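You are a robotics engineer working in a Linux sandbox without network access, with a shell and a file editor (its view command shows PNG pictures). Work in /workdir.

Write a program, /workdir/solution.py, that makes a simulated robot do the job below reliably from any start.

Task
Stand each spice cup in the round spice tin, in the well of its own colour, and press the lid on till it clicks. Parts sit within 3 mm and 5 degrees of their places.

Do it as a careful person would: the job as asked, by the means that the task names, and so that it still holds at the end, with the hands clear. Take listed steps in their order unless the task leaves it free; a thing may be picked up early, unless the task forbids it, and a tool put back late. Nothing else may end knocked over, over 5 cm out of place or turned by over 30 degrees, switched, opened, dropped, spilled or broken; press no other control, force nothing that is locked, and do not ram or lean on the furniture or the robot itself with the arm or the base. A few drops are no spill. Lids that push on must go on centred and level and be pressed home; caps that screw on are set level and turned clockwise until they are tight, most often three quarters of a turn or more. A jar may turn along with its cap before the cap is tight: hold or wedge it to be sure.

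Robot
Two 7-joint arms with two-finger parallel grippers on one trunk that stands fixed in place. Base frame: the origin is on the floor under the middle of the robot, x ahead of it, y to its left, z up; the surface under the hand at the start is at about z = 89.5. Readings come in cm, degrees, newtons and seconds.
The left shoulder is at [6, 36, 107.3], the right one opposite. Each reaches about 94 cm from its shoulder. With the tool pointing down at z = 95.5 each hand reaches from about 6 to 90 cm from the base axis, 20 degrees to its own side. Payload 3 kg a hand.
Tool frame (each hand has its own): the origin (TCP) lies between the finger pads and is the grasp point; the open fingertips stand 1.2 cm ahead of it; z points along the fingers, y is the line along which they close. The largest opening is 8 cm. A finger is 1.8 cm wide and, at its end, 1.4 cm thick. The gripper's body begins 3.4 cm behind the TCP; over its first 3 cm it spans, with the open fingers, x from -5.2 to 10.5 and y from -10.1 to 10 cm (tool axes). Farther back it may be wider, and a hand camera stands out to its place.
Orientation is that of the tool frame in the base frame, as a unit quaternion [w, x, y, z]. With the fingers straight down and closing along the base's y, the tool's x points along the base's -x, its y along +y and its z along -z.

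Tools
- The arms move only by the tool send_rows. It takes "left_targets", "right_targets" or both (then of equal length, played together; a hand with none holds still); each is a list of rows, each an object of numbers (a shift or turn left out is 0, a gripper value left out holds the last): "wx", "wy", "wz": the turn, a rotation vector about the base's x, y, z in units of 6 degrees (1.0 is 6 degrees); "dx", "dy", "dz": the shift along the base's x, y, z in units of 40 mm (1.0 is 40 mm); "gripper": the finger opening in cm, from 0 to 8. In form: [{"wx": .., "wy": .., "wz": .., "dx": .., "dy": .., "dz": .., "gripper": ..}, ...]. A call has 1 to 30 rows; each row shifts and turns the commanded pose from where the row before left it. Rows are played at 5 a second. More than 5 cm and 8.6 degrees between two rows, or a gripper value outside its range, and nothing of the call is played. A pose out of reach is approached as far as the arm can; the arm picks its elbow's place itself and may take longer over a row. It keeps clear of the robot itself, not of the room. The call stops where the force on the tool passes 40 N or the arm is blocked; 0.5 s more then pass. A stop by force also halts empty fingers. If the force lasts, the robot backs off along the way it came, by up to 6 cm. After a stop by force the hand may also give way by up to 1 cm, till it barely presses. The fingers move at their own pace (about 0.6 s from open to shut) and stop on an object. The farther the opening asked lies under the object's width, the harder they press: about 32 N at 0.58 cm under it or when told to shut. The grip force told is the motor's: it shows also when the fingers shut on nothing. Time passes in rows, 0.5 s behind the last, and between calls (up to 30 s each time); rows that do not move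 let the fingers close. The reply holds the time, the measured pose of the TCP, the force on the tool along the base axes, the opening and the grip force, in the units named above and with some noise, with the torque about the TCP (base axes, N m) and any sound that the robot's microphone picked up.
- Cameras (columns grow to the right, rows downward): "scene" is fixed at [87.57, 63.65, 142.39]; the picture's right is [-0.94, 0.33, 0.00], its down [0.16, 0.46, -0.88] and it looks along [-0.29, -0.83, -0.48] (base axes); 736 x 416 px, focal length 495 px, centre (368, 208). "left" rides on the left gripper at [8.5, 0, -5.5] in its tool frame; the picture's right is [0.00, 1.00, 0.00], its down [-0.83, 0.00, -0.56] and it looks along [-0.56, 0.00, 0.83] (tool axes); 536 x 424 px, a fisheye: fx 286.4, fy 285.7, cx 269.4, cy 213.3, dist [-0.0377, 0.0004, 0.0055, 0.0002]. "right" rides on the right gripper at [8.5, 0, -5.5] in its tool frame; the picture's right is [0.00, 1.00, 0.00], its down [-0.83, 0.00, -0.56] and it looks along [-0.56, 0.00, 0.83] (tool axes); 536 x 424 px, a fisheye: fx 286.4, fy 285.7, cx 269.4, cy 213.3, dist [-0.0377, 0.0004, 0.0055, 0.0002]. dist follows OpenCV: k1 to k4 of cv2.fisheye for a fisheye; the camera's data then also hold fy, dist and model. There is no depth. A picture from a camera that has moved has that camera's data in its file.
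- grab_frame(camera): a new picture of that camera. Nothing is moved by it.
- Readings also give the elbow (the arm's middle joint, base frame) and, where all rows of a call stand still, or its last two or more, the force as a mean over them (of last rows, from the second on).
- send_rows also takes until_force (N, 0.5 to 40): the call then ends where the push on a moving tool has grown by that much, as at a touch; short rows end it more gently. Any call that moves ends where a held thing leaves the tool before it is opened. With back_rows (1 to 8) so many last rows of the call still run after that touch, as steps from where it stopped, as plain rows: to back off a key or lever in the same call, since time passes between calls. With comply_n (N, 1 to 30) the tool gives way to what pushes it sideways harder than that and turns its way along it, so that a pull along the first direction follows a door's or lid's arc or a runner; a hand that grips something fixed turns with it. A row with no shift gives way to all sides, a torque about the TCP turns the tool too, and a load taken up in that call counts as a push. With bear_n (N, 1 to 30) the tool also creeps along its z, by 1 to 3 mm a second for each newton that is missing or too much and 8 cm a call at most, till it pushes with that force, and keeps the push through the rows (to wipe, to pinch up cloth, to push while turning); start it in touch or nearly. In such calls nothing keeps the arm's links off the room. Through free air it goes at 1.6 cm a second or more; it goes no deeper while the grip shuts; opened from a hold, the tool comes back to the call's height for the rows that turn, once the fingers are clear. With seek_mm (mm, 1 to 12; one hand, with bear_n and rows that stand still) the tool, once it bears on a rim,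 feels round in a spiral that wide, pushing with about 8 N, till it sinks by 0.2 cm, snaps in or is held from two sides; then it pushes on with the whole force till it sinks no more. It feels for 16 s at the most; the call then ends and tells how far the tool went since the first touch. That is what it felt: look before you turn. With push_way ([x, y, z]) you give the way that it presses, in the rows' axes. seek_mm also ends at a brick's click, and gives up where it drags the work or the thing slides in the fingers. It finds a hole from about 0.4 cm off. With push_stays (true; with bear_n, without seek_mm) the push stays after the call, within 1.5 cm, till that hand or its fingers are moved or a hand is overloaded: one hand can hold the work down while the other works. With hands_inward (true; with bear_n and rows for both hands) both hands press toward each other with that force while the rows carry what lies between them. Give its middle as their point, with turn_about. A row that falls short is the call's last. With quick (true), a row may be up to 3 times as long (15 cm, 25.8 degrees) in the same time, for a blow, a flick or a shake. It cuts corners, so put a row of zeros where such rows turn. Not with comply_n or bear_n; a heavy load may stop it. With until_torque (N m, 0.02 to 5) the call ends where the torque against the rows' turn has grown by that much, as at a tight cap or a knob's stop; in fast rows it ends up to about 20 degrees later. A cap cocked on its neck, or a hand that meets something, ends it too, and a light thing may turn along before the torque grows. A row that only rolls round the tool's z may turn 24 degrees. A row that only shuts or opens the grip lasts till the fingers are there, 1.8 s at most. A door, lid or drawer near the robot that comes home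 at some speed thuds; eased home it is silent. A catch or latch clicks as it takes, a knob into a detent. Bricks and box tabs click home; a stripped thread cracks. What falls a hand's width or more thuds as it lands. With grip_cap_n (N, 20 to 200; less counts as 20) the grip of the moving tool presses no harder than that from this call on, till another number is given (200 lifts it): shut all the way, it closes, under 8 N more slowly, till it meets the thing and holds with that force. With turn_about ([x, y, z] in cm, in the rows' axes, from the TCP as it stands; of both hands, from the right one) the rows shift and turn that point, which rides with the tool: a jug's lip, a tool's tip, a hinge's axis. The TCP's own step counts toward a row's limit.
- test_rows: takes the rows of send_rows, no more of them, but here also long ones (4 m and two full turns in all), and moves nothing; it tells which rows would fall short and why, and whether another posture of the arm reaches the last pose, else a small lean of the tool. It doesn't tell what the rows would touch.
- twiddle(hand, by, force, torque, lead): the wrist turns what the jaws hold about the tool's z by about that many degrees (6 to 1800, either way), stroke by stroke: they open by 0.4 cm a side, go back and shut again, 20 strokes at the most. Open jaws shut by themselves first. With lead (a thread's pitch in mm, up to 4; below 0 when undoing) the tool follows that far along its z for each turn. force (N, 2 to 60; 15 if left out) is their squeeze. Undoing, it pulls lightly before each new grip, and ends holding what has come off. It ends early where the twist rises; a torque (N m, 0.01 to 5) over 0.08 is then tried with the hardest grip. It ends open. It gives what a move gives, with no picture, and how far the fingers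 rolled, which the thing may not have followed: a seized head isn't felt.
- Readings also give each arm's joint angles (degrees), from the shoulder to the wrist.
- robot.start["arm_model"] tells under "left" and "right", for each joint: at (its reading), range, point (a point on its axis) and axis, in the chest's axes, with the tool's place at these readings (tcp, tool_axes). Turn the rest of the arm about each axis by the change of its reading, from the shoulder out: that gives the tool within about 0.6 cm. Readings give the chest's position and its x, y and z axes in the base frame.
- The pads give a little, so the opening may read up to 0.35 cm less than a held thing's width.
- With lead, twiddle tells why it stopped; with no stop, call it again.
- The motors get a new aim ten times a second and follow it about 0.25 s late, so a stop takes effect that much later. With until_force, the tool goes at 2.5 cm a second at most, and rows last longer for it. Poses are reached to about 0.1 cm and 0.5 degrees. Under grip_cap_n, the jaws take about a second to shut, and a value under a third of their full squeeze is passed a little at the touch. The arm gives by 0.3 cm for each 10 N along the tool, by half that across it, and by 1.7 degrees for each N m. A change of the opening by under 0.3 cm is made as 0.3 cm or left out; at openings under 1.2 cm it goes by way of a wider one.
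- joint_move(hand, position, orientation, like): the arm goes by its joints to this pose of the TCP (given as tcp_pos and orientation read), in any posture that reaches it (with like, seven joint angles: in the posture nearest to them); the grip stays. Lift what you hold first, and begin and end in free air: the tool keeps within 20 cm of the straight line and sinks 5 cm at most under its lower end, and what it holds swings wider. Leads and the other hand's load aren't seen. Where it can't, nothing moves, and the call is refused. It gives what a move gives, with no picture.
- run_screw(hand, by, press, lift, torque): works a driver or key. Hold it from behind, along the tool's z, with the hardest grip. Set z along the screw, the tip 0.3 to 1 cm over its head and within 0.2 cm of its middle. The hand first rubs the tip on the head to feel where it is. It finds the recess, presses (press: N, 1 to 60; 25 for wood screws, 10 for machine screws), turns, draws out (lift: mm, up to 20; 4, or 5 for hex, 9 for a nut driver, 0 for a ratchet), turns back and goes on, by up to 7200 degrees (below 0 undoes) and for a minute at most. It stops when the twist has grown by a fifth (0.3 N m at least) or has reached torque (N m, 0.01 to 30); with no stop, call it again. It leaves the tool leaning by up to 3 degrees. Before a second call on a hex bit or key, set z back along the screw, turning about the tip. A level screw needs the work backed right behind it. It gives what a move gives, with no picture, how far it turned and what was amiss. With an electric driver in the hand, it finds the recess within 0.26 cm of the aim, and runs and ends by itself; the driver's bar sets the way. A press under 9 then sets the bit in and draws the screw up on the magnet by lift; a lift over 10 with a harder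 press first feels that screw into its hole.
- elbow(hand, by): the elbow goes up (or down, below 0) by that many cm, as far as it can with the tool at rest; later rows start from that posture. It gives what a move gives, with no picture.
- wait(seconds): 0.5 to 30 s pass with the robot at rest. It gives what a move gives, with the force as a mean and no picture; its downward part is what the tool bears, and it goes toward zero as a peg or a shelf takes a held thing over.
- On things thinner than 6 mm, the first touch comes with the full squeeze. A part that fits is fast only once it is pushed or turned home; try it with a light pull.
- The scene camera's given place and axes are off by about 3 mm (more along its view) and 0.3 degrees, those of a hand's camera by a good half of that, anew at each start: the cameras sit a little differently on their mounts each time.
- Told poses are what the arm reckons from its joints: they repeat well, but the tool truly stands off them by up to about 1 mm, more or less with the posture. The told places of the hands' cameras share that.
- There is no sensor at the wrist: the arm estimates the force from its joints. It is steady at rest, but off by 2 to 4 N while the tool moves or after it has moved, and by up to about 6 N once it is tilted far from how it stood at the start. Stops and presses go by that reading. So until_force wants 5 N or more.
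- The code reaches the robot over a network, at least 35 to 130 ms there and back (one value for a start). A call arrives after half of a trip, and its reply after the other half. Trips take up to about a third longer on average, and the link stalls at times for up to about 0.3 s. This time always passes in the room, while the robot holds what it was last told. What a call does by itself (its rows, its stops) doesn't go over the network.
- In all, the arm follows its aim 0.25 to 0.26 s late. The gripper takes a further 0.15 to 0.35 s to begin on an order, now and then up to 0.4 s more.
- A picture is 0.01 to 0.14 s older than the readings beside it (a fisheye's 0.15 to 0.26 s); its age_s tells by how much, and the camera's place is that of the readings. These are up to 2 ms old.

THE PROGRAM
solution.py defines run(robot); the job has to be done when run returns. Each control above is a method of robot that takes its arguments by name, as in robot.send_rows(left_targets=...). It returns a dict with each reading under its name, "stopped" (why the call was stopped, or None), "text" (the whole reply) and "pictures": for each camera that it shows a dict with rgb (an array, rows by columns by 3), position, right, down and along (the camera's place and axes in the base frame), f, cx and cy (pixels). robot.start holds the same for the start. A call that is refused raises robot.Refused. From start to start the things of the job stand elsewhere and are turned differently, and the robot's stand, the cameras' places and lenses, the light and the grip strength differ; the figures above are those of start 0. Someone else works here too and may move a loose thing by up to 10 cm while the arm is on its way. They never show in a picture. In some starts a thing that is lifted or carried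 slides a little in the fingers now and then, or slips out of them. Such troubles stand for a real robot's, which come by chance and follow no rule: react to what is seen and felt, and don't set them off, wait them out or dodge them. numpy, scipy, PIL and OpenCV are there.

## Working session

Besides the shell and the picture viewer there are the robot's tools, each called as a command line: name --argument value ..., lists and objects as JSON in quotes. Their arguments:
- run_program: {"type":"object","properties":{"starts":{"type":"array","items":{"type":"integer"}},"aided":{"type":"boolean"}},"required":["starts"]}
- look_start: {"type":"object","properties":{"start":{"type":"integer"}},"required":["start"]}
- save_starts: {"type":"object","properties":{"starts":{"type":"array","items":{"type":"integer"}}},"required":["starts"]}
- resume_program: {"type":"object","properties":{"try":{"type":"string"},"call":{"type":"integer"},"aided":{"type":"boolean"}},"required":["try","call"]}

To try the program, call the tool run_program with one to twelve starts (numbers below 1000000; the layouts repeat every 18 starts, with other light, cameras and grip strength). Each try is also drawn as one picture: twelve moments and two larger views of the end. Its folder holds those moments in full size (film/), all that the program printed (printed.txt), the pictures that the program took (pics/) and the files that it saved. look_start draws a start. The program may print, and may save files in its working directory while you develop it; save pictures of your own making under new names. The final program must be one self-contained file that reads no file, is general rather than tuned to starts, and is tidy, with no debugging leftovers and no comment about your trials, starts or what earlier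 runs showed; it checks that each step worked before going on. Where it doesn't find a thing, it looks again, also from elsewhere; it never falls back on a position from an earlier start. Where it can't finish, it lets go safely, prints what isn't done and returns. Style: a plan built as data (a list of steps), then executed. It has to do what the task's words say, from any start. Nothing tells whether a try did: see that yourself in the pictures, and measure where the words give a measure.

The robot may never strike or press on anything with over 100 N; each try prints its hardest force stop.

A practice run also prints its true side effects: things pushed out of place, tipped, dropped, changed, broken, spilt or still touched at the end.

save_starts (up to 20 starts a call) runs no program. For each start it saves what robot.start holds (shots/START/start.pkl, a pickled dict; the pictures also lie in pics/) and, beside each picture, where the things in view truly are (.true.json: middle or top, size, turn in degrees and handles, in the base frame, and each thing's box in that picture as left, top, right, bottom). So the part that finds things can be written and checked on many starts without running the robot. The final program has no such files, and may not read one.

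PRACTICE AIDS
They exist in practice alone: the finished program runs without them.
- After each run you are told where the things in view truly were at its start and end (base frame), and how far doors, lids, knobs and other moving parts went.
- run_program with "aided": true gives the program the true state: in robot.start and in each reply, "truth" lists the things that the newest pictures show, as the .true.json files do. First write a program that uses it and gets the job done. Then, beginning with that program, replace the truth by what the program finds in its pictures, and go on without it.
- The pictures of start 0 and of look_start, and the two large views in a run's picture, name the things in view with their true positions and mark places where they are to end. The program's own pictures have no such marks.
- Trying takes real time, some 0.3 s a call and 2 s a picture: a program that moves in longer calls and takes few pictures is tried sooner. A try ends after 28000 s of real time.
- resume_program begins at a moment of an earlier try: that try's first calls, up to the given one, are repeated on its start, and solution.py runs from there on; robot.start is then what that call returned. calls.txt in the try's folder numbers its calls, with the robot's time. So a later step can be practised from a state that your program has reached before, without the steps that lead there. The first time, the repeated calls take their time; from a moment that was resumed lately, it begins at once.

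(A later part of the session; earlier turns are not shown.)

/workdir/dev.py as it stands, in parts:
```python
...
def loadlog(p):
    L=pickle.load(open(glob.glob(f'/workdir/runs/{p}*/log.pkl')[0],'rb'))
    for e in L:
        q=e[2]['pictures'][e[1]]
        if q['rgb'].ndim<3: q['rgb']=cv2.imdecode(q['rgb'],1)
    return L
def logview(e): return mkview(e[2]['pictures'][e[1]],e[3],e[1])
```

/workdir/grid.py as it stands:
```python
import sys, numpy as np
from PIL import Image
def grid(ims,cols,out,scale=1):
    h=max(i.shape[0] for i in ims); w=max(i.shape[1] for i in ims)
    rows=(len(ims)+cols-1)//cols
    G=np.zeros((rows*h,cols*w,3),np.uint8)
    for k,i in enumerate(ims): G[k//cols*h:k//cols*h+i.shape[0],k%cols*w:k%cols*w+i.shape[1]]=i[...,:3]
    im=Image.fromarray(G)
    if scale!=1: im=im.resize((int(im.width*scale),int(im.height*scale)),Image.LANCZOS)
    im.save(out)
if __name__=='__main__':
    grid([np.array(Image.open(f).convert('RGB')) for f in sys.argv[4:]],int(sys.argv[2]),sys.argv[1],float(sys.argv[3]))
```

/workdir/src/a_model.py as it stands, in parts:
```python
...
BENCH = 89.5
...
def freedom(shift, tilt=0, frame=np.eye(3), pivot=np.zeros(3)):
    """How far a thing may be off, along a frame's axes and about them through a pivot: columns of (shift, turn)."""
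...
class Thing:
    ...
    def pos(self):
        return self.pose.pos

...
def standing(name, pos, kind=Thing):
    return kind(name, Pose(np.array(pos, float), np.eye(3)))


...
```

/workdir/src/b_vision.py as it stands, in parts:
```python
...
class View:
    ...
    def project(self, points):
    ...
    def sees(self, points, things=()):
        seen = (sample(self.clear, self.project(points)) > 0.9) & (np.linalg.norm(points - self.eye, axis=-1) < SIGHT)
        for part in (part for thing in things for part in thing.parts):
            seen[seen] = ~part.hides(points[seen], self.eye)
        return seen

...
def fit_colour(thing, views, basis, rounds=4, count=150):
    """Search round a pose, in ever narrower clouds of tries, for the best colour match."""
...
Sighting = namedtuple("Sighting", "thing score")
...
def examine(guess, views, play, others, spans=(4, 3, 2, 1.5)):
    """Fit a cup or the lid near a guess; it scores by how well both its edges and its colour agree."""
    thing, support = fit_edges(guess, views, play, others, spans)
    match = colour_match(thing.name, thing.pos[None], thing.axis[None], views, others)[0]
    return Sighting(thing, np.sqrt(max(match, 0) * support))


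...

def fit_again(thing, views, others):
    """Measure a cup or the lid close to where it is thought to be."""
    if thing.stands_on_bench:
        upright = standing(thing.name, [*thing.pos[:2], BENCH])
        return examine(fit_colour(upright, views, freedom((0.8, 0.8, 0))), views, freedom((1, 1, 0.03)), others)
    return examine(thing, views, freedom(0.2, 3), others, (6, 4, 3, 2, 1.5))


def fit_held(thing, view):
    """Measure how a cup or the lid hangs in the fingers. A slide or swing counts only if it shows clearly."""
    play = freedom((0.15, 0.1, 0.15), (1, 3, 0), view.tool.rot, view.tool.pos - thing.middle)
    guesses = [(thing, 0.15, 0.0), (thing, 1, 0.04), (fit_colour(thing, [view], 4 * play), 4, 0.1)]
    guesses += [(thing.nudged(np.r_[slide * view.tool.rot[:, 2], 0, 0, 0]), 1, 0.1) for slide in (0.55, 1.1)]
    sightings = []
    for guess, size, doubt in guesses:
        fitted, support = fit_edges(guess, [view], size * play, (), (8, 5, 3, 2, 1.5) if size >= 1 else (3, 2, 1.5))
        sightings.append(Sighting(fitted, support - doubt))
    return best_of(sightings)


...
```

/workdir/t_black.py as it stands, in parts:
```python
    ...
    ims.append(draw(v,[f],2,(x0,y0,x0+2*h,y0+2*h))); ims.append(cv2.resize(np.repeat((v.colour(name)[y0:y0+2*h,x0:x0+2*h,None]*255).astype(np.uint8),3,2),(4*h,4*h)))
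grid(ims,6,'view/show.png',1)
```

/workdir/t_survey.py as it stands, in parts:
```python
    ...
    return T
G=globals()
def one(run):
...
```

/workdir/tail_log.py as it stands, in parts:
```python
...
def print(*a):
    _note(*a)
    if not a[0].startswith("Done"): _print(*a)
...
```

```bash
cd /workdir && sed -i 's/^G=globals()/import dev; G=dev.__dict__/' t_survey.py && OMP_NUM_THREADS=1 python t_survey.py 007 009 > sv_before.txt; python - <<'E'
def between(path, a, b, new):
    s=open(path).read(); i=s.index(a); j=s.index(b,i); open(path,'w').write(s[:i]+new+s[j:])
between('/workdir/src/b_vision.py','def fit_again','def fit_held','''def fit_again(thing, views, others):
    """Measure a cup or the lid close to where it is thought to be."""
    if not thing.stands_on_bench:
        return examine(thing, views, freedom(0.2, 3), others, (6, 4, 3, 2, 1.5))
    guess = fit_colour(standing(thing.name, [*thing.pos[:2], BENCH]), views, freedom((0.8, 0.8, 0)))
    joint = examine(guess, views, freedom((1, 1, 0.03)), others)
    if len(views) == 1:
        return joint
    # The cameras' places are a little off, so each picture has its own say; few witnesses count for less.
    shares = np.array([view.sees(joint.thing.shell, others).mean() for view in views])
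    scores = [examine(joint.thing, [view], freedom((0.3, 0.3, 0.03)), others).score if share else 0.0
              for view, share in zip(views, shares)]
    return Sighting(joint.thing, shares @ scores / (shares.sum() + 0.4 * (1 - shares.mean())))


''')
E
OMP_NUM_THREADS=1 python t_survey.py 007 009 > sv_after.txt; cat sv_before.txt; echo; cat sv_after.txt
```

```text
007_start1   tin 0.73 lid 73/31  yel 64/0   red 71/41  gre 74/34  blu 67/27  pur 73/0   bla 62/62! whi 75/58  ora 82/0   11s
007_start10  tin 0.76 lid 84/16  yel 64/21  red 71/49  gre 83/26  blu 77/28  pur 81/0   bla 74/42  whi 86/41  ora 85/0   12s
007_start11  tin 0.84 lid 76/16  yel 72/0   red 74/38  gre 79/0   blu 79/23  pur 75/0   bla 69/21  whi 81/46  ora 82/0   12s
007_start12  tin 0.80 lid 84/14  yel 73/0   red 77/34  gre 79/0   blu 73/28  pur 79/0   bla 71/21  whi 87/38  ora 87/0   10s
007_start2   tin 0.83 lid 82/6   yel 72/0   red 76/46  gre 84/24  blu 75/29  pur 82/0   bla 80/56  whi 82/38  ora 90/0   10s
007_start3   tin 0.84 lid 89/29  yel 66/0   red 83/36  gre 86/27  blu 82/47  pur 82/0   bla 79/35  whi  0/52! ora 87/0   15s
007_start4   tin 0.81 lid 78/15  yel 67/0   red 75/45  gre 88/32  blu 75/38  pur 82/0   bla 73/24  whi 84/39  ora 82/0   12s
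007_start5   tin 0.68 lid 73/17  yel 60/9 ! red 69/32  gre 71/0   blu 65/31  pur 74/0   bla 62/21  whi 73/35  ora 75/0   13s
007_start6   tin 0.79 lid 70/19  yel 71/24  red 71/42  gre 75/41  blu 70/39  pur 75/0   bla 69/52  whi 77/39  ora 85/0   14s
007_start7   tin 0.78 lid 81/18  yel 71/0   red 79/38  gre 82/49  blu 84/48  pur 85/0   bla 71/24  whi 81/37  ora 88/0   13s
007_start8   tin 0.77 lid 72/21  yel 65/0   red 78/39  gre 82/33  blu 75/63! pur 79/0   bla 68/23  whi 79/40  ora 86/0   13s
007_start9   tin 0.72 lid 75/22  yel 60/0   red 77/36  gre 79/0   blu 67/23  pur 76/0   bla 71/19  whi 78/46  ora 76/0   12s
009_start1   tin 0.73 lid 73/32  yel 65/0   red 70/41  gre 75/37  blu 66/28  pur 73/0   bla 63/64! whi 76/58  ora 82/0   10s
009_start2   tin 0.82 lid 83/8   yel 72/0   red 75/44  gre 84/25  blu 76/28  pur 82/0   bla 82/55  whi 82/38  ora 89/0   13s
009_start4   tin 0.80 lid 80/15  yel 67/0   red 75/44  gre 88/31  blu 75/33  pur 83/0   bla 72/56  whi 83/39  ora 82/0   9s
009_start6   tin 0.80 lid 70/19  yel 70/24  red 71/43  gre 75/41  blu 71/39  pur 76/0   bla 68/55  whi 76/41  ora 84/0   13s

007_start1   tin 0.73 lid 75/23  yel 69/0   red 77/39  gre 76/28  blu 76/25  pur 81/0   bla 66/26  whi 88/45  ora 88/0   13s
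007_start10  tin 0.76 lid 74/11  yel 67/16  red 74/35  gre 83/27  blu 76/21  pur 83/0   bla 75/29  whi 85/41  ora 87/0   18s
007_start11  tin 0.84 lid 86/13  yel 71/0   red 75/40  gre 82/0   blu 79/24  pur 76/0   bla 71/19  whi 83/34  ora 86/0   10s
007_start12  tin 0.80 lid 89/11  yel 76/0   red 81/36  gre 83/0   blu 77/22  pur 76/0   bla 73/16  whi 83/38  ora 86/0   15s
007_start2   tin 0.83 lid 72/5   yel 68/0   red 80/39  gre 88/20  blu 79/21  pur 82/0   bla 78/22  whi 77/37  ora 89/0   11s
007_start3   tin 0.84 lid 91/22  yel 59/0 ! red 86/36  gre 84/17  blu 83/27  pur 85/0   bla 79/25  whi  0/30! ora 89/0   15s
007_start4   tin 0.81 lid 77/12  yel 64/0   red 79/42  gre 88/21  blu 77/26  pur 82/0   bla 73/19  whi 84/39  ora 80/0   13s
007_start5   tin 0.68 lid 84/12  yel 71/5   red 78/34  gre 80/0   blu 72/24  pur 71/0   bla 68/16  whi 85/38  ora 83/0   13s
007_start6   tin 0.79 lid 75/19  yel 68/18  red 79/39  gre 78/29  blu 75/30  pur 82/0   bla 74/20  whi 85/40  ora 78/0   14s
007_start7   tin 0.78 lid 79/16  yel 70/0   red 83/39  gre 82/19  blu 83/28  pur 88/0   bla 74/18  whi 80/40  ora 89/0   15s
007_start8   tin 0.77 lid 77/19  yel 64/0   red 80/39  gre 82/14  blu 74/37  pur 81/0   bla 74/16  whi 83/38  ora 87/0   12s
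007_start9   tin 0.72 lid 81/16  yel 62/0   red 79/35  gre 84/0   blu 74/23  pur 78/0   bla 73/13  whi 85/33  ora 81/0   10s
009_start1   tin 0.73 lid 76/22  yel 68/0   red 77/40  gre 76/32  blu 76/25  pur 81/0   bla 66/27  whi 87/46  ora 88/0   15s
009_start2   tin 0.82 lid 72/5   yel 68/0   red 79/39  gre 89/21  blu 79/21  pur 83/0   bla 78/24  whi 78/37  ora 89/0   14s
009_start4   tin 0.80 lid 78/12  yel 64/0   red 79/42  gre 87/20  blu 77/26  pur 83/0   bla 73/22  whi 83/40  ora 80/0   15s
009_start6   tin 0.80 lid 75/21  yel 67/18  red 78/40  gre 78/29  blu 76/30  pur 83/0   bla 74/24  whi 84/41  ora 78/0   15s
```

```bash
cd /workdir && sed -n 655,700p runs/009_start1/trace.txt | cut -c1-200 | head -24; python - <<'E'
import pickle,numpy as np
np.set_printoptions(suppress=True,precision=0,linewidth=170)
L=pickle.load(open('/workdir/runs/009_start1/log.pkl','rb'))
for k in list(range(46,len(L),7))[:26]:
    e=L[k]; print(k,e[0],e[1],np.array(e[3]['left_tcp_pos']),np.array(e[3]['left_joint angles']),np.array(e[3]['left_elbow']),np.array(e[3]['right_joint angles']))
E
```

```text
   [435] pic 182 left
  find tin 0.0 (array([ 61.71, -22.23,  89.41]), 0)
  anyhow 0.38 (array([70.83,  1.61, 91.95]), 0)
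   [436] t=974.9 l n=8 [75.57, 12.22, 111.04] w 3.51 F [-1.9, 1.6, -0.6]  ['left hand out of reach, approached as far as the arm can: row 4 (row 4: joint 1 at its end (1 is at the shoulder); short by 
   [437] t=975.8 l n=6 [75.41, 11.89, 111.01] w 3.51 F [1.5, 2.6, 0.5]  ['left hand out of reach, approached as far as the arm can: row 2 (row 2: joint 1 at its end (1 is at the shoulder); short by 0.
Trying to stand the black cup in its well: the left arm fell short.
   [438] t=976.6 l n=4 [75.35, 11.96, 111.23] w 3.51 F [0.8, 3.2, -1.2]  ['left hand out of reach, approached as far as the arm can: row 1 (row 1: joint 1 at its end (1 is at the shoulder); short by 0
   [439] t=981.0 l n=19 [76.43, 57.63, 110.97] w 3.51 F [3.1, 2.9, 0.3]  
   [440] pic 183 left
   [441] t=983.6 l n=10 [68.21, 46.29, 110.99] w 3.51 F [1.2, 0.5, -0.7]  
   [442] pic 184 left
   [443] t=986.3 l n=10 [79.68, 37.99, 111.01] w 3.51 F [0.6, 0.5, -0.7]  
   [444] pic 185 left
  find tin 0.0 (array([ 61.71, -22.23,  89.41]), 0)
  anyhow 0.29 (array([86.47, 48.88, 93.08]), 53)
  find black 0.29 (array([84.56, 48.51, 91.6 ]), 53)
   [445] t=992.6 l n=7 [79.58, 40.05, 111.03] w 3.51 F [-0.3, 1.3, -0.6]  
   [446] pic 186 left
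   [447] t=995.3 l n=10 [68.74, 30.91, 110.97] w 3.51 F [2.3, 3.5, 0.5]  
   [448] pic 187 left
   [449] t=998.0 l n=10 [78.0, 20.08, 111.04] w 3.51 F [0.4, 1.1, 1.3]  
   [450] pic 188 left
  find tin 0.0 (array([ 61.71, -22.23,  89.41]), 0)
  anyhow 0.38 (array([93.5 , 28.96, 92.33]), 133)
46 call155 left [ 68.  46. 111.] [ 21.  15. -34.  96.   9.  72.  -6.] [ 22.  35. 136.] [ -3. -27.  -9. 132.  -4.  75. -10.]
53 call169 left [ 60.  20. 111.] [ 36.   1. -19. 112.   0.  68.  10.] [ 14.  33. 139.] [ -3. -27.  -9. 132.  -4.  75. -10.]
60 call183 left [ 66.  13. 111.] [ 33.  15. -14.  93.   3.  72. -11.] [ 21.  29. 136.] [ -3. -27.  -9. 132.  -4.  75. -10.]
67 call198 right [ 46.  46. 116.] [ 20. -31. -28. 132. -14.  76.  -1.] [ -2.  43. 138.] [  8.  -3.   4. 117.   0.  67.  -0.]
74 call212 right [ 46.  46. 116.] [ 20. -31. -28. 132. -14.  76.  -1.] [ -2.  43. 138.] [-10.  38.  -9.  58.   6.  85. -10.]
81 call227 left [ 80.  40. 111.] [ 14.  41. -31.  58.  20.  86. -16.] [ 32.  34. 127.] [  0. -27. -12. 132.  -6.  74.  -9.]
88 call241 left [ 51.  31. 111.] [ 38. -20. -29. 132. -11.  67.   9.] [  5.  42. 139.] [  0. -27. -12. 132.  -6.  74.  -9.]
95 call255 left [ 56.  -4. 111.] [ 54.  16. -17.  93.   5.  72.   6.] [ 17.  24. 136.] [  0. -27. -12. 132.  -6.  74.  -9.]
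102 call270 right [ 46.  46. 116.] [ 29. -34. -35. 132. -19.  77.   3.] [ -2.  46. 137.] [ 19.   4.   8. 108.  -1.  68.  10.]
109 call284 right [ 46.  46. 116.] [ 30. -34. -35. 132. -19.  77.   3.] [ -2.  46. 137.] [  4. -18. -12. 131.  -4.  66.   3.]
116 call299 left [ 78.  20. 111.] [ 34.  43. -38.  57.  25.  87.  -2.] [ 31.  26. 126.] [  4. -28. -15. 132.  -7.  75.  -8.]
123 call313 left [ 77.  17. 111.] [ 32.  41. -31.  57.  20.  86. -16.] [ 30.  26. 126.] [  4. -28. -15. 132.  -7.  75.  -8.]
130 call328 right [ 46.  46. 116.] [ 37. -37. -41. 131. -24.  79.   7.] [ -2.  49. 136.] [13. 13. -1. 96.  0. 71. -0.]
137 call342 right [ 46.  46. 116.] [ 37. -37. -41. 131. -24.  79.   7.] [ -2.  49. 136.] [ 12.   4.  -5. 107.   1.  68. -10.]
144 call357 left [ 76.  58. 111.] [ 10.  47. -50.  57.  34.  90. -21.] [ 33.  38. 125.] [  8. -28. -18. 132.  -9.  75.  -6.]
151 call371 left [ 62.   6. 111.] [ 71.  19. -50.  95.  15.  73. -10.] [ 17.  24. 135.] [  8. -28. -18. 132.  -9.  75.  -6.]
158 call385 left [ 70.  -1. 111.] [ 52.  43. -40.  57.  26.  87.  -2.] [ 26.  18. 126.] [  8. -28. -18. 132.  -9.  75.  -6.]
165 call400 right [ 46.  46. 116.] [ 48. -44. -47. 130. -31.  84.  14.] [ -1.  53. 134.] [22. 16. -2. 92.  1. 72.  9.]
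172 call414 right [ 46.  46. 116.] [ 48. -44. -47. 130. -31.  84.  14.] [ -1.  53. 134.] [ 10.  14. -19.  95.   5.  72.  -3.]
179 call429 left [ 80.  38. 111.] [ 149.  -49. -122.   56.  -40.   91.   23.] [ 33.  44. 125.] [ 12. -29. -22. 132. -11.  75.  -4.]
186 call446 left [ 80.  40. 111.] [142. -64. -94.  54. -67. 102.  13.] [ 34.  47. 121.] [ 12. -29. -22. 132. -11.  75.  -4.]
193 call460 left [ 51.  31. 111.] [ 95. -65. -63. 127. -54.  94.  44.] [ 16.  62. 124.] [ 12. -29. -22. 132. -11.  75.  -4.]
200 call477 left [ 78.  20. 111.] [158. -63. -96.  54. -64. 101.  29.] [ 36.  39. 121.] [ 12. -29. -22. 132. -11.  75.  -4.]
207 call494 left [ 76.  58. 111.] [129. -64. -94.  54. -67. 102.  13.] [ 30.  53. 120.] [ 12. -29. -22. 132. -11.  75.  -4.]
214 call511 left [ 68.  46. 111.] [110. -64. -81.  91. -63.  98.  34.] [ 23.  59. 123.] [ 12. -29. -22. 132. -11.  75.  -4.]
221 call528 left [ 80.  38. 111.] [144. -63. -96.  55. -64. 100.  29.] [ 34.  46. 121.] [ 12. -29. -22. 132. -11.  75.  -4.]
```

```bash
cd /workdir && grep -n -E "INJECT|  find|anyhow|Trying|Done|transfer|CRASH|  lay|stopped|probe" runs/009_start4/trace.txt | grep -v "find tin" | sed 's/array//g' | cut -c1-150 | sed -n '11,100p'
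```

```text
24:  transfer purple right Thing 1.13 None 50 lean 0 rel 0 gap [1.61]
28:  find purple 0.92 (([64.28, -5.83, 89.48]), 0)
34:  INJECT purple 9.1
38:Trying to stand the purple cup in its well: test drop.
48:  anyhow 0.84 (([ 65.65, -16.04,  92.7 ]), 12)
49:  find purple 0.84 (([ 65.46, -16.52,  90.31]), 12)
50:  transfer purple right Thing 1.89 [ 61.   -17.59  92.7 ] 59 lean 2 rel 12 gap [0.39]
54:  find purple 0.88 (([ 65.75, -16.68,  90.18]), 13)
63:  lay [65.  -7.  89.5] 0.2 13 0
64:   [40] t=96.7 r n=24 [65.06, -6.82, 94.0] w 1.42 F [1.8, 0.2, 0.6] {'until_force': 7} ["stopped in row 23 (right hand): the force on the tool chan
67:  transfer purple right Thing 1.13 None 50 lean 0 rel 0 gap [1.47]
71:  find purple 0.9 (([64.92, -7.03, 89.47]), 0)
83:   [54] t=125.9 r n=10 [66.22, -25.11, 94.38] w 1.42 F [0.9, 0.3, -0.4] {'until_force': 7} ["stopped in row 10 (right hand): the force on the tool 
90:Done: stand the purple cup in its well.
91:  transfer red right Thing 1.77 None 50 lean 10 rel 10 gap [0.94]
95:  find red 0.87 (([ 78.89, -19.95,  89.46]), 0)
107:   [69] t=154.5 r n=9 [65.51, -16.39, 94.53] w 1.43 F [0.6, -0.9, -0.1] {'until_force': 7} ["stopped in row 9 (right hand): the force on the tool 
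114:Done: stand the red cup in its well.
115:  transfer blue right Thing 0.17 None 50 lean 0 rel 0 gap [1.23]
119:  find blue 0.9 (([56.47, -3.58, 89.47]), 0)
125:  INJECT blue 6.8
129:Trying to stand the blue cup in its well: test drop.
139:  anyhow 0.72 (([ 56.76, -18.9 ,  92.33]), 1)
140:  find blue 0.72 (([ 56.76, -18.86,  89.88]), 1)
141:  transfer blue left Thing 0.66 [45.37 -6.59 92.33] -17 lean 1 rel 0 gap [0.68]
146:  find blue 0.83 (([ 56.79, -18.87,  89.79]), 1)
155:  lay [60.  -5.  89.5] 0.1 0 1
156:   [101] t=223.3 l n=24 [60.07, -4.91, 93.85] w 1.4 F [0.3, -0.9, 0.1] {'until_force': 7} ["stopped in row 23 (left hand): the force on the tool c
159:  transfer blue right Thing 0.17 None 50 lean 0 rel 0 gap [1.21]
164:  find blue 0.86 (([60.  , -5.08, 89.47]), 0)
176:   [116] t=256.5 r n=9 [57.28, -23.91, 94.45] w 1.42 F [0.6, -0.3, 0.3] {'until_force': 7} ["stopped in row 8 (right hand): the force on the tool 
183:Done: stand the blue cup in its well.
184:  transfer white right Thing 1.73 None 40 lean 0 rel 0 gap [1.13]
188:  find white 0.92 (([73.08, -5.75, 89.51]), 0)
200:   [131] t=284.1 r n=10 [56.94, -18.8, 95.21] w 1.4 F [-0.1, -1.2, -0.9] {'until_force': 7} ["stopped in row 6 (right hand): the force on the tool
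207:Done: stand the white cup in its well.
208:  transfer green right Thing 1.36 None 50 lean 0 rel 0 gap [2.16]
212:  find green 0.91 (([66.81,  3.07, 89.46]), 0)
224:   [146] t=313.0 r n=9 [60.81, -15.54, 94.43] w 1.4 F [0.4, -0.5, -1.1] {'until_force': 7} ["stopped in row 9 (right hand): the force on the tool 
231:Done: stand the green cup in its well.
232:  transfer yellow right Thing 1.25 None 60 lean 0 rel 0 gap [3.3]
236:  find yellow 0.95 (([54.62,  8.87, 89.48]), 0)
248:   [161] t=341.9 r n=9 [68.17, -20.77, 94.39] w 1.42 F [0.5, -0.5, -0.5] {'until_force': 7} ["stopped in row 9 (right hand): the force on the tool
255:Done: stand the yellow cup in its well.
256:  transfer black right Thing 1.38 None 60 lean 10 rel 10 gap [1.42]
260:  find black 0.74 (([68.83, 15.85, 89.48]), 0)
266:  INJECT black 2.2
270:Trying to stand the black cup in its well: test drop.
279:  anyhow 0.49 (([ 61.05, -27.39,  92.05]), 115)
280:  find black 0.49 (([ 61.94, -25.36,  93.09]), 115)
288:  anyhow 0.58 (([ 61.86, -27.26,  92.16]), 91)
289:  find black 0.58 (([ 59.88, -25.82,  92.21]), 91)
290:  transfer black right ClaspedCup 9.4 [ 61.86 -27.26  92.16] 144 lean 7 rel 84 gap [-0.15]
294:  find black 0.55 (([ 60.33, -26.18,  92.61]), 92)
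295:   [191] t=411.4 r n=20 [61.65, -26.99, 96.28] w 6.0 F [-0.2, -0.8, 0.5] {'until_force': 7} ["stopped in row 11 (right hand): the force on the too
296:Trying to stand the black cup in its well: the fingers met something on their way to the black cup.
305:  anyhow 0.43 (([ 60.5 , -27.42,  93.45]), 121)
306:  find black 0.43 (([ 61.06, -25.41,  94.72]), 121)
314:  anyhow 0.58 (([ 61.87, -27.3 ,  92.14]), 91)
315:  find black 0.58 (([ 59.92, -25.82,  92.19]), 91)
316:  transfer black right ClaspedCup 9.92 [ 61.87 -27.3   92.14] 142 lean 28 rel 72 gap [-0.18]
319:  find black 0.67 (([48.67,  6.44, 89.5 ]), 0)
320:  transfer black right Thing 1.09 None 60 lean 0 rel 0 gap [3.35]
324:  find black 0.05 (([87.73, 12.38, 89.5 ]), 0)
333:  anyhow 0.72 (([ 62.48, -28.96,  91.95]), 0)
334:  find black 0.72 (([ 62.48, -28.96,  89.5 ]), 0)
335:  transfer black right Thing 1.48 None 10 lean 0 rel 0 gap [0.73]
339:  find black 0.4 (([ 55.67, -18.89,  89.5 ]), 0)
347:  anyhow 0.56 (([ 61.85, -27.26,  92.11]), 94)
348:  find black 0.56 (([ 59.86, -25.83,  92.27]), 94)
349:  transfer black right ClaspedCup 10.07 [ 61.85 -27.26  92.11] -36 lean 2 rel 96 gap [-0.15]
353:  find black 0.28 (([ 54.35, -20.01,  89.5 ]), 0)
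361:  anyhow 0.56 (([ 61.84, -27.3 ,  92.14]), 92)
362:  find black 0.56 (([ 59.84, -25.88,  92.22]), 92)
363:Trying to stand the black cup in its well: the black cup isn't where it seemed to be.
364:  transfer black right ClaspedCup 10.07 [ 61.84 -27.3   92.14] -36 lean 4 rel 96 gap [-0.15]
367:  find black 0.23 (([ 54.35, -20.16,  89.5 ]), 0)
375:  anyhow 0.57 (([ 61.87, -27.3 ,  92.11]), 92)
376:  find black 0.57 (([ 59.88, -25.86,  92.19]), 92)
377:  transfer black right ClaspedCup 10.03 [ 61.87 -27.3   92.11] 143 lean 28 rel 72 gap [-0.19]
380:  find black 0.7 (([49.25,  6.43, 89.5 ]), 0)
381:  transfer black right Thing 1.09 None 60 lean 0 rel 0 gap [3.35]
385:  find black 0.13 (([89.41, 13.5 , 89.5 ]), 0)
394:  anyhow 0.5 (([ 62.5 , -29.1 ,  91.95]), 0)
403:  anyhow 0.55 (([ 61.88, -27.23,  91.99]), 95)
404:  find black 0.55 (([ 59.91, -25.78,  92.18]), 95)
412:  anyhow 0.17 (([ 62.13, -15.52,  95.97]), 65)
413:  find black 0.17 (([ 62.61, -13.36,  94.92]), 65)
422:  anyhow 0.64 (([94.18, 52.02, 91.95]), 0)
423:  find black 0.64 (([94.18, 52.02, 89.5 ]), 0)
```

```bash
cd /workdir && sed -n 270,290p runs/009_start4/trace.txt | grep -E "pic|find tin" ; grep -n -E "INJECT|  find|anyhow|Trying|Done|transfer|CRASH|  lay|probe" runs/009_start6/trace.txt | grep -v "find tin" | sed 's/array//g' | cut -c1-130 | sed -n '11,75p'
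```

```text
   [177] pic 50 right
   [179] pic 51 right
   [181] pic 52 right
  find tin 0.77 (array([ 62.23, -21.08,  89.48]), 0)
   [183] pic 53 right
   [185] pic 54 right
   [187] pic 55 right
  find tin 0.75 (array([ 62.24, -21.09,  89.48]), 0)
24:  transfer blue right Thing 0.37 None 60 lean 0 rel 0 gap [1.14]
28:  find blue 0.9 (([55.65,  9.85, 89.5 ]), 0)
34:  INJECT blue 8.2
38:Trying to stand the blue cup in its well: test drop.
48:  anyhow 0.75 (([55.54,  2.72, 91.84]), 90)
56:  anyhow 0.66 (([55.44,  2.58, 91.83]), 91)
57:  find blue 0.66 (([57.3 ,  0.99, 91.89]), 91)
58:  transfer blue left Thing 0.84 [54.05  3.52 91.83] -41 lean 19 rel 72 gap [0.79]
63:  find blue 0.93 (([57.52,  0.86, 91.58]), 90)
67:Trying to stand the blue cup in its well: stopped in row 6 (left hand): the held thing left the tool.
77:  anyhow 0.85 (([53.87,  4.05, 91.65]), 0)
78:  find blue 0.85 (([53.88,  4.07, 89.2 ]), 0)
79:  transfer blue right Thing 0.33 None 60 lean 0 rel 0 gap [1.16]
84:  find blue 0.92 (([53.75,  3.99, 89.49]), 0)
103:Done: stand the blue cup in its well.
104:  transfer white left Thing 1.31 None 0 lean 0 rel 0 gap [1.26]
109:  find white 0.96 (([76.16,  9.05, 89.47]), 0)
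128:Done: stand the white cup in its well.
129:  transfer purple left Thing 0.95 None -40 lean 10 rel 10 gap [1.59]
133:  find purple 0.8 (([66.81, 13.54, 89.46]), 0)
139:  INJECT purple 6.8
143:Trying to stand the purple cup in its well: test drop.
153:  anyhow 0.79 (([69.04, -5.32, 93.24]), 0)
154:  find purple 0.79 (([69.05, -5.31, 90.79]), 0)
155:  transfer purple right Thing 0.0 [ 58.15 -10.62  93.24] 43 lean 0 rel 0 gap [1.72]
158:  find purple 0.87 (([68.95, -5.43, 90.84]), 1)
167:  lay [ 60.  -18.   89.5] 0.0 0 1
171:  transfer purple right Thing 1.05 None 40 lean 0 rel 0 gap [1.26]
175:  find purple 0.9 (([ 59.97, -18.01,  89.5 ]), 0)
194:Done: stand the purple cup in its well.
195:  transfer green right Thing 1.0 None 70 lean 0 rel 0 gap [2.65]
199:  find green 0.92 (([57.06, 16.73, 89.5 ]), 0)
218:Done: stand the green cup in its well.
219:  transfer black left Thing 1.57 None -30 lean 0 rel 0 gap [1.1]
224:  find black 0.72 (([74.47, 17.46, 89.47]), 0)
246:  probe black 0.29
248:Done: stand the black cup in its well.
249:  transfer yellow left Thing 1.47 None -30 lean 0 rel 0 gap [2.83]
253:  find yellow 0.92 (([67.14, 25.51, 89.46]), 0)
259:  INJECT yellow 5.6
263:Trying to stand the yellow cup in its well: test drop.
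272:  anyhow 0.57 (([67.66, -1.25, 91.98]), 89)
273:  find yellow 0.57 (([68.64,  0.99, 91.93]), 89)
274:  transfer yellow right ClaspedCup 10.49 [56.53 -7.52 91.98] 66 lean 12 rel 96 gap [-0.17]
279:  find yellow 0.67 (([68.62,  0.93, 92.22]), 86)
281:Trying to stand the yellow cup in its well: the fingers met something on their way to the yellow cup.
290:  anyhow 0.66 (([67.64, -1.26, 92.39]), 87)
291:  find yellow 0.66 (([68.64,  0.97, 92.28]), 87)
292:  transfer yellow right Thing 9.57 [56.53 -7.52 92.39] 66 lean 3 rel 84 gap [-0.25]
296:  find yellow 0.63 (([68.69,  0.81, 92.44]), 90)
298:Trying to stand the yellow cup in its well: the fingers met something on their way to the yellow cup.
307:  anyhow 0.64 (([67.63, -1.28, 92.44]), 88)
308:  find yellow 0.64 (([68.64,  0.95, 92.35]), 88)
309:  transfer yellow left Thing 10.49 [55.63  5.98 92.44] -114 lean 8 rel 96 gap [-0.21]
314:  find yellow 0.13 (([ 84.08, -26.21,  89.5 ]), 0)
322:  anyhow 0.52 (([67.56, -1.36, 92.17]), 85)
323:  find yellow 0.52 (([68.62,  0.83, 91.95]), 85)
331:  anyhow 0.59 (([67.68, -1.29, 92.03]), 88)
332:  find yellow 0.59 (([68.73,  0.92, 91.95]), 88)
333:  transfer yellow left ClaspedCup 10.93 [55.63  5.99 92.03] -116 lean 13 rel 96 gap [-0.19]
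337:  find yellow 0.72 (([68.7 ,  1.06, 92.01]), 87)
339:Trying to stand the yellow cup in its well: the fingers met something on their way to the yellow cup.
348:  anyhow 0.51 (([67.59, -1.37, 92.15]), 84)
349:  find yellow 0.51 (([68.66,  0.81, 91.87]), 84)
357:  anyhow 0.48 (([67.5 , -1.8 , 92.94]), 70)
```

```bash
cd /workdir && python mkcases.py 009_start1 009_start2 009_start4 009_start6 | cut -c1-170 && cat > zoom.py <<'E'
from dev import *
import sys
L=pickle.load(open(f'runs/{sys.argv[1]}/log.pkl','rb')); P=np.array(list(map(float,sys.argv[2].split(',')))); ims=[]; h=int(sys.argv[3])
for k in map(int,sys.argv[4:]):
    e=L[k]; q=e[2]['pictures'][e[1]]; q['rgb']=cv2.imdecode(q['rgb'],1); v=logview(e); u=v.project(P).astype(int)
    im=np.pad(np.clip((v.picture['rgb']/255.)**.6*255,0,255).astype(np.uint8),((h,h),(h,h),(0,0)))[u[1]:u[1]+2*h,u[0]:u[0]+2*h]
    im=cv2.resize(im,(340,340),interpolation=cv2.INTER_CUBIC); cv2.putText(im,str(k),(5,22),0,.7,(255,255,0),2); ims.append(im)
grid(ims,4,'view/show.png',1)
E
sed -n 263,282p runs/009_start6/trace.txt | cut -c1-220; python zoom.py 009_start4 62.1,-27.1,92.3 70 53 54 55 56 && cp view/show.png view/a.png
```

```text
22 009_start1 orange [34, 35, 36] [61.7, -22.2, 93.5] 41 -10.0 [88.9, 98.0] tin [62.0, -22.2, 92.3] 0.0
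23 009_start2 green [29, 30, 31] [64.9, -9.3, 91.6] 134 39.0 [87.6, 95.7] tin [64.4, -26.1, 92.3] -88.0
24 009_start2 black [59, 60, 61] [67.3, -22.8, 95.4] 86 -44.0 [92.0, 98.8] tin [64.4, -26.1, 92.3] -88.0
25 009_start2 white [74, 75, 76] [56.8, -15.8, 91.9] 90 40.0 [88.8, 95.0] tin [64.4, -26.1, 92.3] -88.0
26 009_start2 lid [90, 91, 92] [65.1, -36.8, 95.1] 24 40.0 [88.0, 102.1] tin [64.4, -26.1, 92.3] -88.0
27 009_start4 purple [10, 11, 12] [65.9, -16.0, 92.8] 13 -174.0 [89.7, 95.9] tin [62.5, -20.9, 92.3] -86.0
28 009_start4 blue [26, 27, 28] [57.0, -18.8, 92.3] 0 -132.0 [89.9, 94.8] tin [62.4, -20.9, 92.3] -86.0
29 009_start4 black [50, 51, 52] [62.1, -27.1, 92.2] 90 -126.0 [89.4, 95.0] tin [62.4, -21.0, 92.3] -86.0
30 009_start4 orange [118, 119, 120] [62.4, -6.8, 91.8] 142 -69.0 [87.9, 95.7] tin [62.4, -21.0, 92.3] -86.0
31 009_start6 blue [10, 11, 12] [55.5, 2.6, 91.9] 90 -130.0 [88.7, 95.0] tin [65.2, -5.7, 92.3] -81.0
32 009_start6 blue [17, 18, 19] [53.9, 4.1, 91.9] 0 -121.0 [89.5, 94.4] tin [65.2, -5.7, 92.3] -81.0
33 009_start6 purple [30, 31, 32] [69.1, -5.4, 93.2] 0 -109.0 [90.8, 95.7] tin [65.2, -5.7, 92.3] -81.0
34 009_start6 yellow [50, 51, 52] [67.8, -1.3, 92.2] 90 156.0 [89.4, 95.0] tin [65.2, -5.7, 92.3] -81.0
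35 009_start6 red [94, 95, 96] [68.1, -1.0, 97.0] 0 10.0 [94.5, 99.4] tin [65.3, -5.7, 92.3] -81.0
Trying to stand the yellow cup in its well: test drop.
   [173] t=377.2 l n=1 [70.89, -4.74, 104.65] w 2.31 F [-1.5, -2.0, 1.0]  
   [174] t=379.6 l n=9 [73.13, 5.66, 110.98] w 2.31 F [-2.0, -2.6, 0.7]  
   [175] pic 50 left
   [176] t=382.3 l n=10 [59.38, 2.51, 110.96] w 2.31 F [-0.5, -3.4, 0.6]  
   [177] pic 51 left
   [178] t=385.1 l n=10 [62.5, -11.26, 111.0] w 2.31 F [-1.4, -0.7, -0.5]  
   [179] pic 52 left
  find tin 0.8 (array([65.17, -5.69, 89.23]), 0)
  anyhow 0.57 (array([67.66, -1.25, 91.98]), 89)
  find yellow 0.57 (array([68.64,  0.99, 91.93]), 89)
  transfer yellow right ClaspedCup 10.49 [56.53 -7.52 91.98] 66 lean 12 rel 96 gap [-0.17]
   [180] t=394.5 r n=1 [45.93, -46.03, 115.92] w 5.98 F [0.7, 0.5, -0.8]  
   [181] t=399.7 l n=23 [45.98, 45.89, 116.08] w 2.31 F [-1.4, -2.9, 1.2]  
   [182] t=404.5 r n=21 [68.31, 0.21, 99.76] w 5.98 F [0.0, -0.4, -0.3]  
   [183] pic 53 right
  find yellow 0.67 (array([68.62,  0.93, 92.22]), 86)
   [184] t=407.2 r n=21 [68.7, -0.01, 97.12] w 5.98 F [-0.6, -0.4, 1.8] {'until_force': 7} ["stopped in row 10 (right hand): the force on the tool changed by as much as was asked; the commanded pose now lies on the row's
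Trying to stand the yellow cup in its well: the fingers met something on their way to the yellow cup.
   [185] t=409.8 r n=10 [68.69, -0.02, 105.44] w 5.98 F [1.4, -0.1, -2.4]  
```

View /workdir/view/a.png

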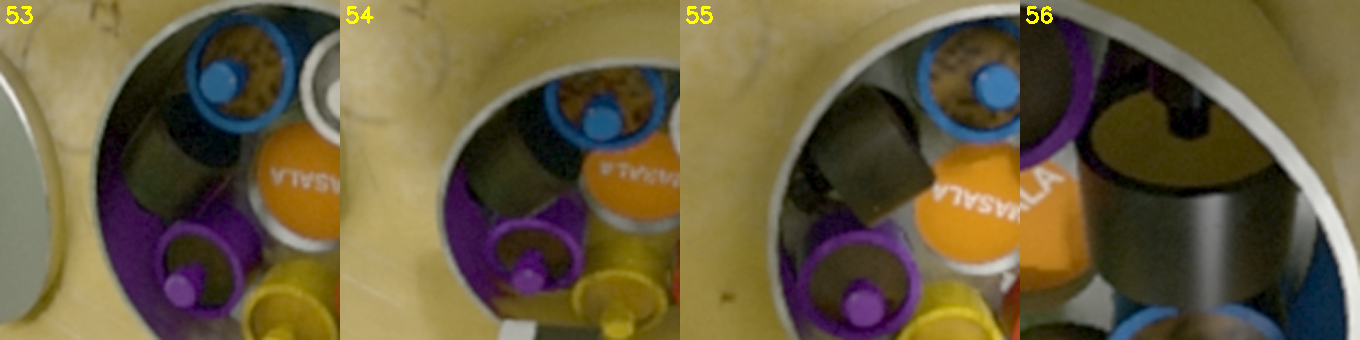

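```bash
cd /workdir && python zoom.py 009_start6 67.8,-1.3,92.3 70 50 51 52 53 && grep -E "stopped" runs/009_start6/trace.txt | sed -n '8,24p' | cut -c1-90
```

```text
   [155] t=341.6 l n=9 [64.85, -11.43, 94.36] w 1.4 F [0.3, -2.0, 1.0] {'until_force': 7} 
   [161] t=353.0 l n=20 [64.86, -11.57, 96.05] w 0.0 F [0.0, -0.7, 0.5] {'until_force': 7}
   [184] t=407.2 r n=21 [68.7, -0.01, 97.12] w 5.98 F [-0.6, -0.4, 1.8] {'until_force': 7}
   [195] t=435.0 r n=21 [66.76, -3.63, 94.24] w 2.69 F [0.2, 0.1, 0.0] {'until_force': 7} 
   [222] t=510.2 l n=21 [68.56, -0.65, 96.33] w 5.98 F [-3.2, -1.6, 0.4] {'until_force': 7
   [251] t=589.0 r n=20 [66.76, -3.54, 94.24] w 2.69 F [1.1, 0.1, 0.6] {'until_force': 7} 
   [265] t=621.8 l n=9 [65.27, -5.69, 94.4] w 1.4 F [0.0, -2.2, 0.5] {'until_force': 7} ["
   [279] t=648.6 l n=14 [68.1, -0.49, 99.06] w 1.4 F [-1.2, -0.5, 0.6] {'until_force': 7} 
   [284] t=657.0 l n=14 [68.21, -0.53, 99.08] w 1.4 F [-0.5, -0.4, 1.0] {'until_force': 7}
   [289] t=665.5 l n=14 [68.11, -0.42, 99.04] w 1.4 F [-1.9, -1.7, -0.7] {'until_force': 7
   [294] t=678.7 l n=24 [72.09, 9.04, 94.06] w 1.4 F [-2.4, -1.3, 0.4] {'until_force': 7} 
   [325] t=752.9 l n=24 [61.02, 10.05, 93.86] w 1.4 F [-2.3, -1.9, 0.7] {'until_force': 7}
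   [339] t=784.7 r n=13 [68.11, -0.49, 99.1] w 1.36 F [1.1, 0.1, 0.3] {'until_force': 7} [
   [344] t=793.2 r n=13 [68.15, -0.53, 99.09] w 1.36 F [0.7, -0.9, 0.9] {'until_force': 7}
   [349] t=801.8 r n=13 [68.03, -0.38, 99.12] w 1.36 F [0.2, -1.3, 1.1] {'until_force': 7}
   [354] t=814.5 r n=24 [74.9, 6.89, 94.29] w 1.4 F [-0.4, -0.1, 0.2] {'until_force': 7} [
   [367] t=837.8 r n=13 [68.07, -0.54, 99.1] w 1.36 F [0.0, -0.9, 1.1] {'until_force': 7} 
```

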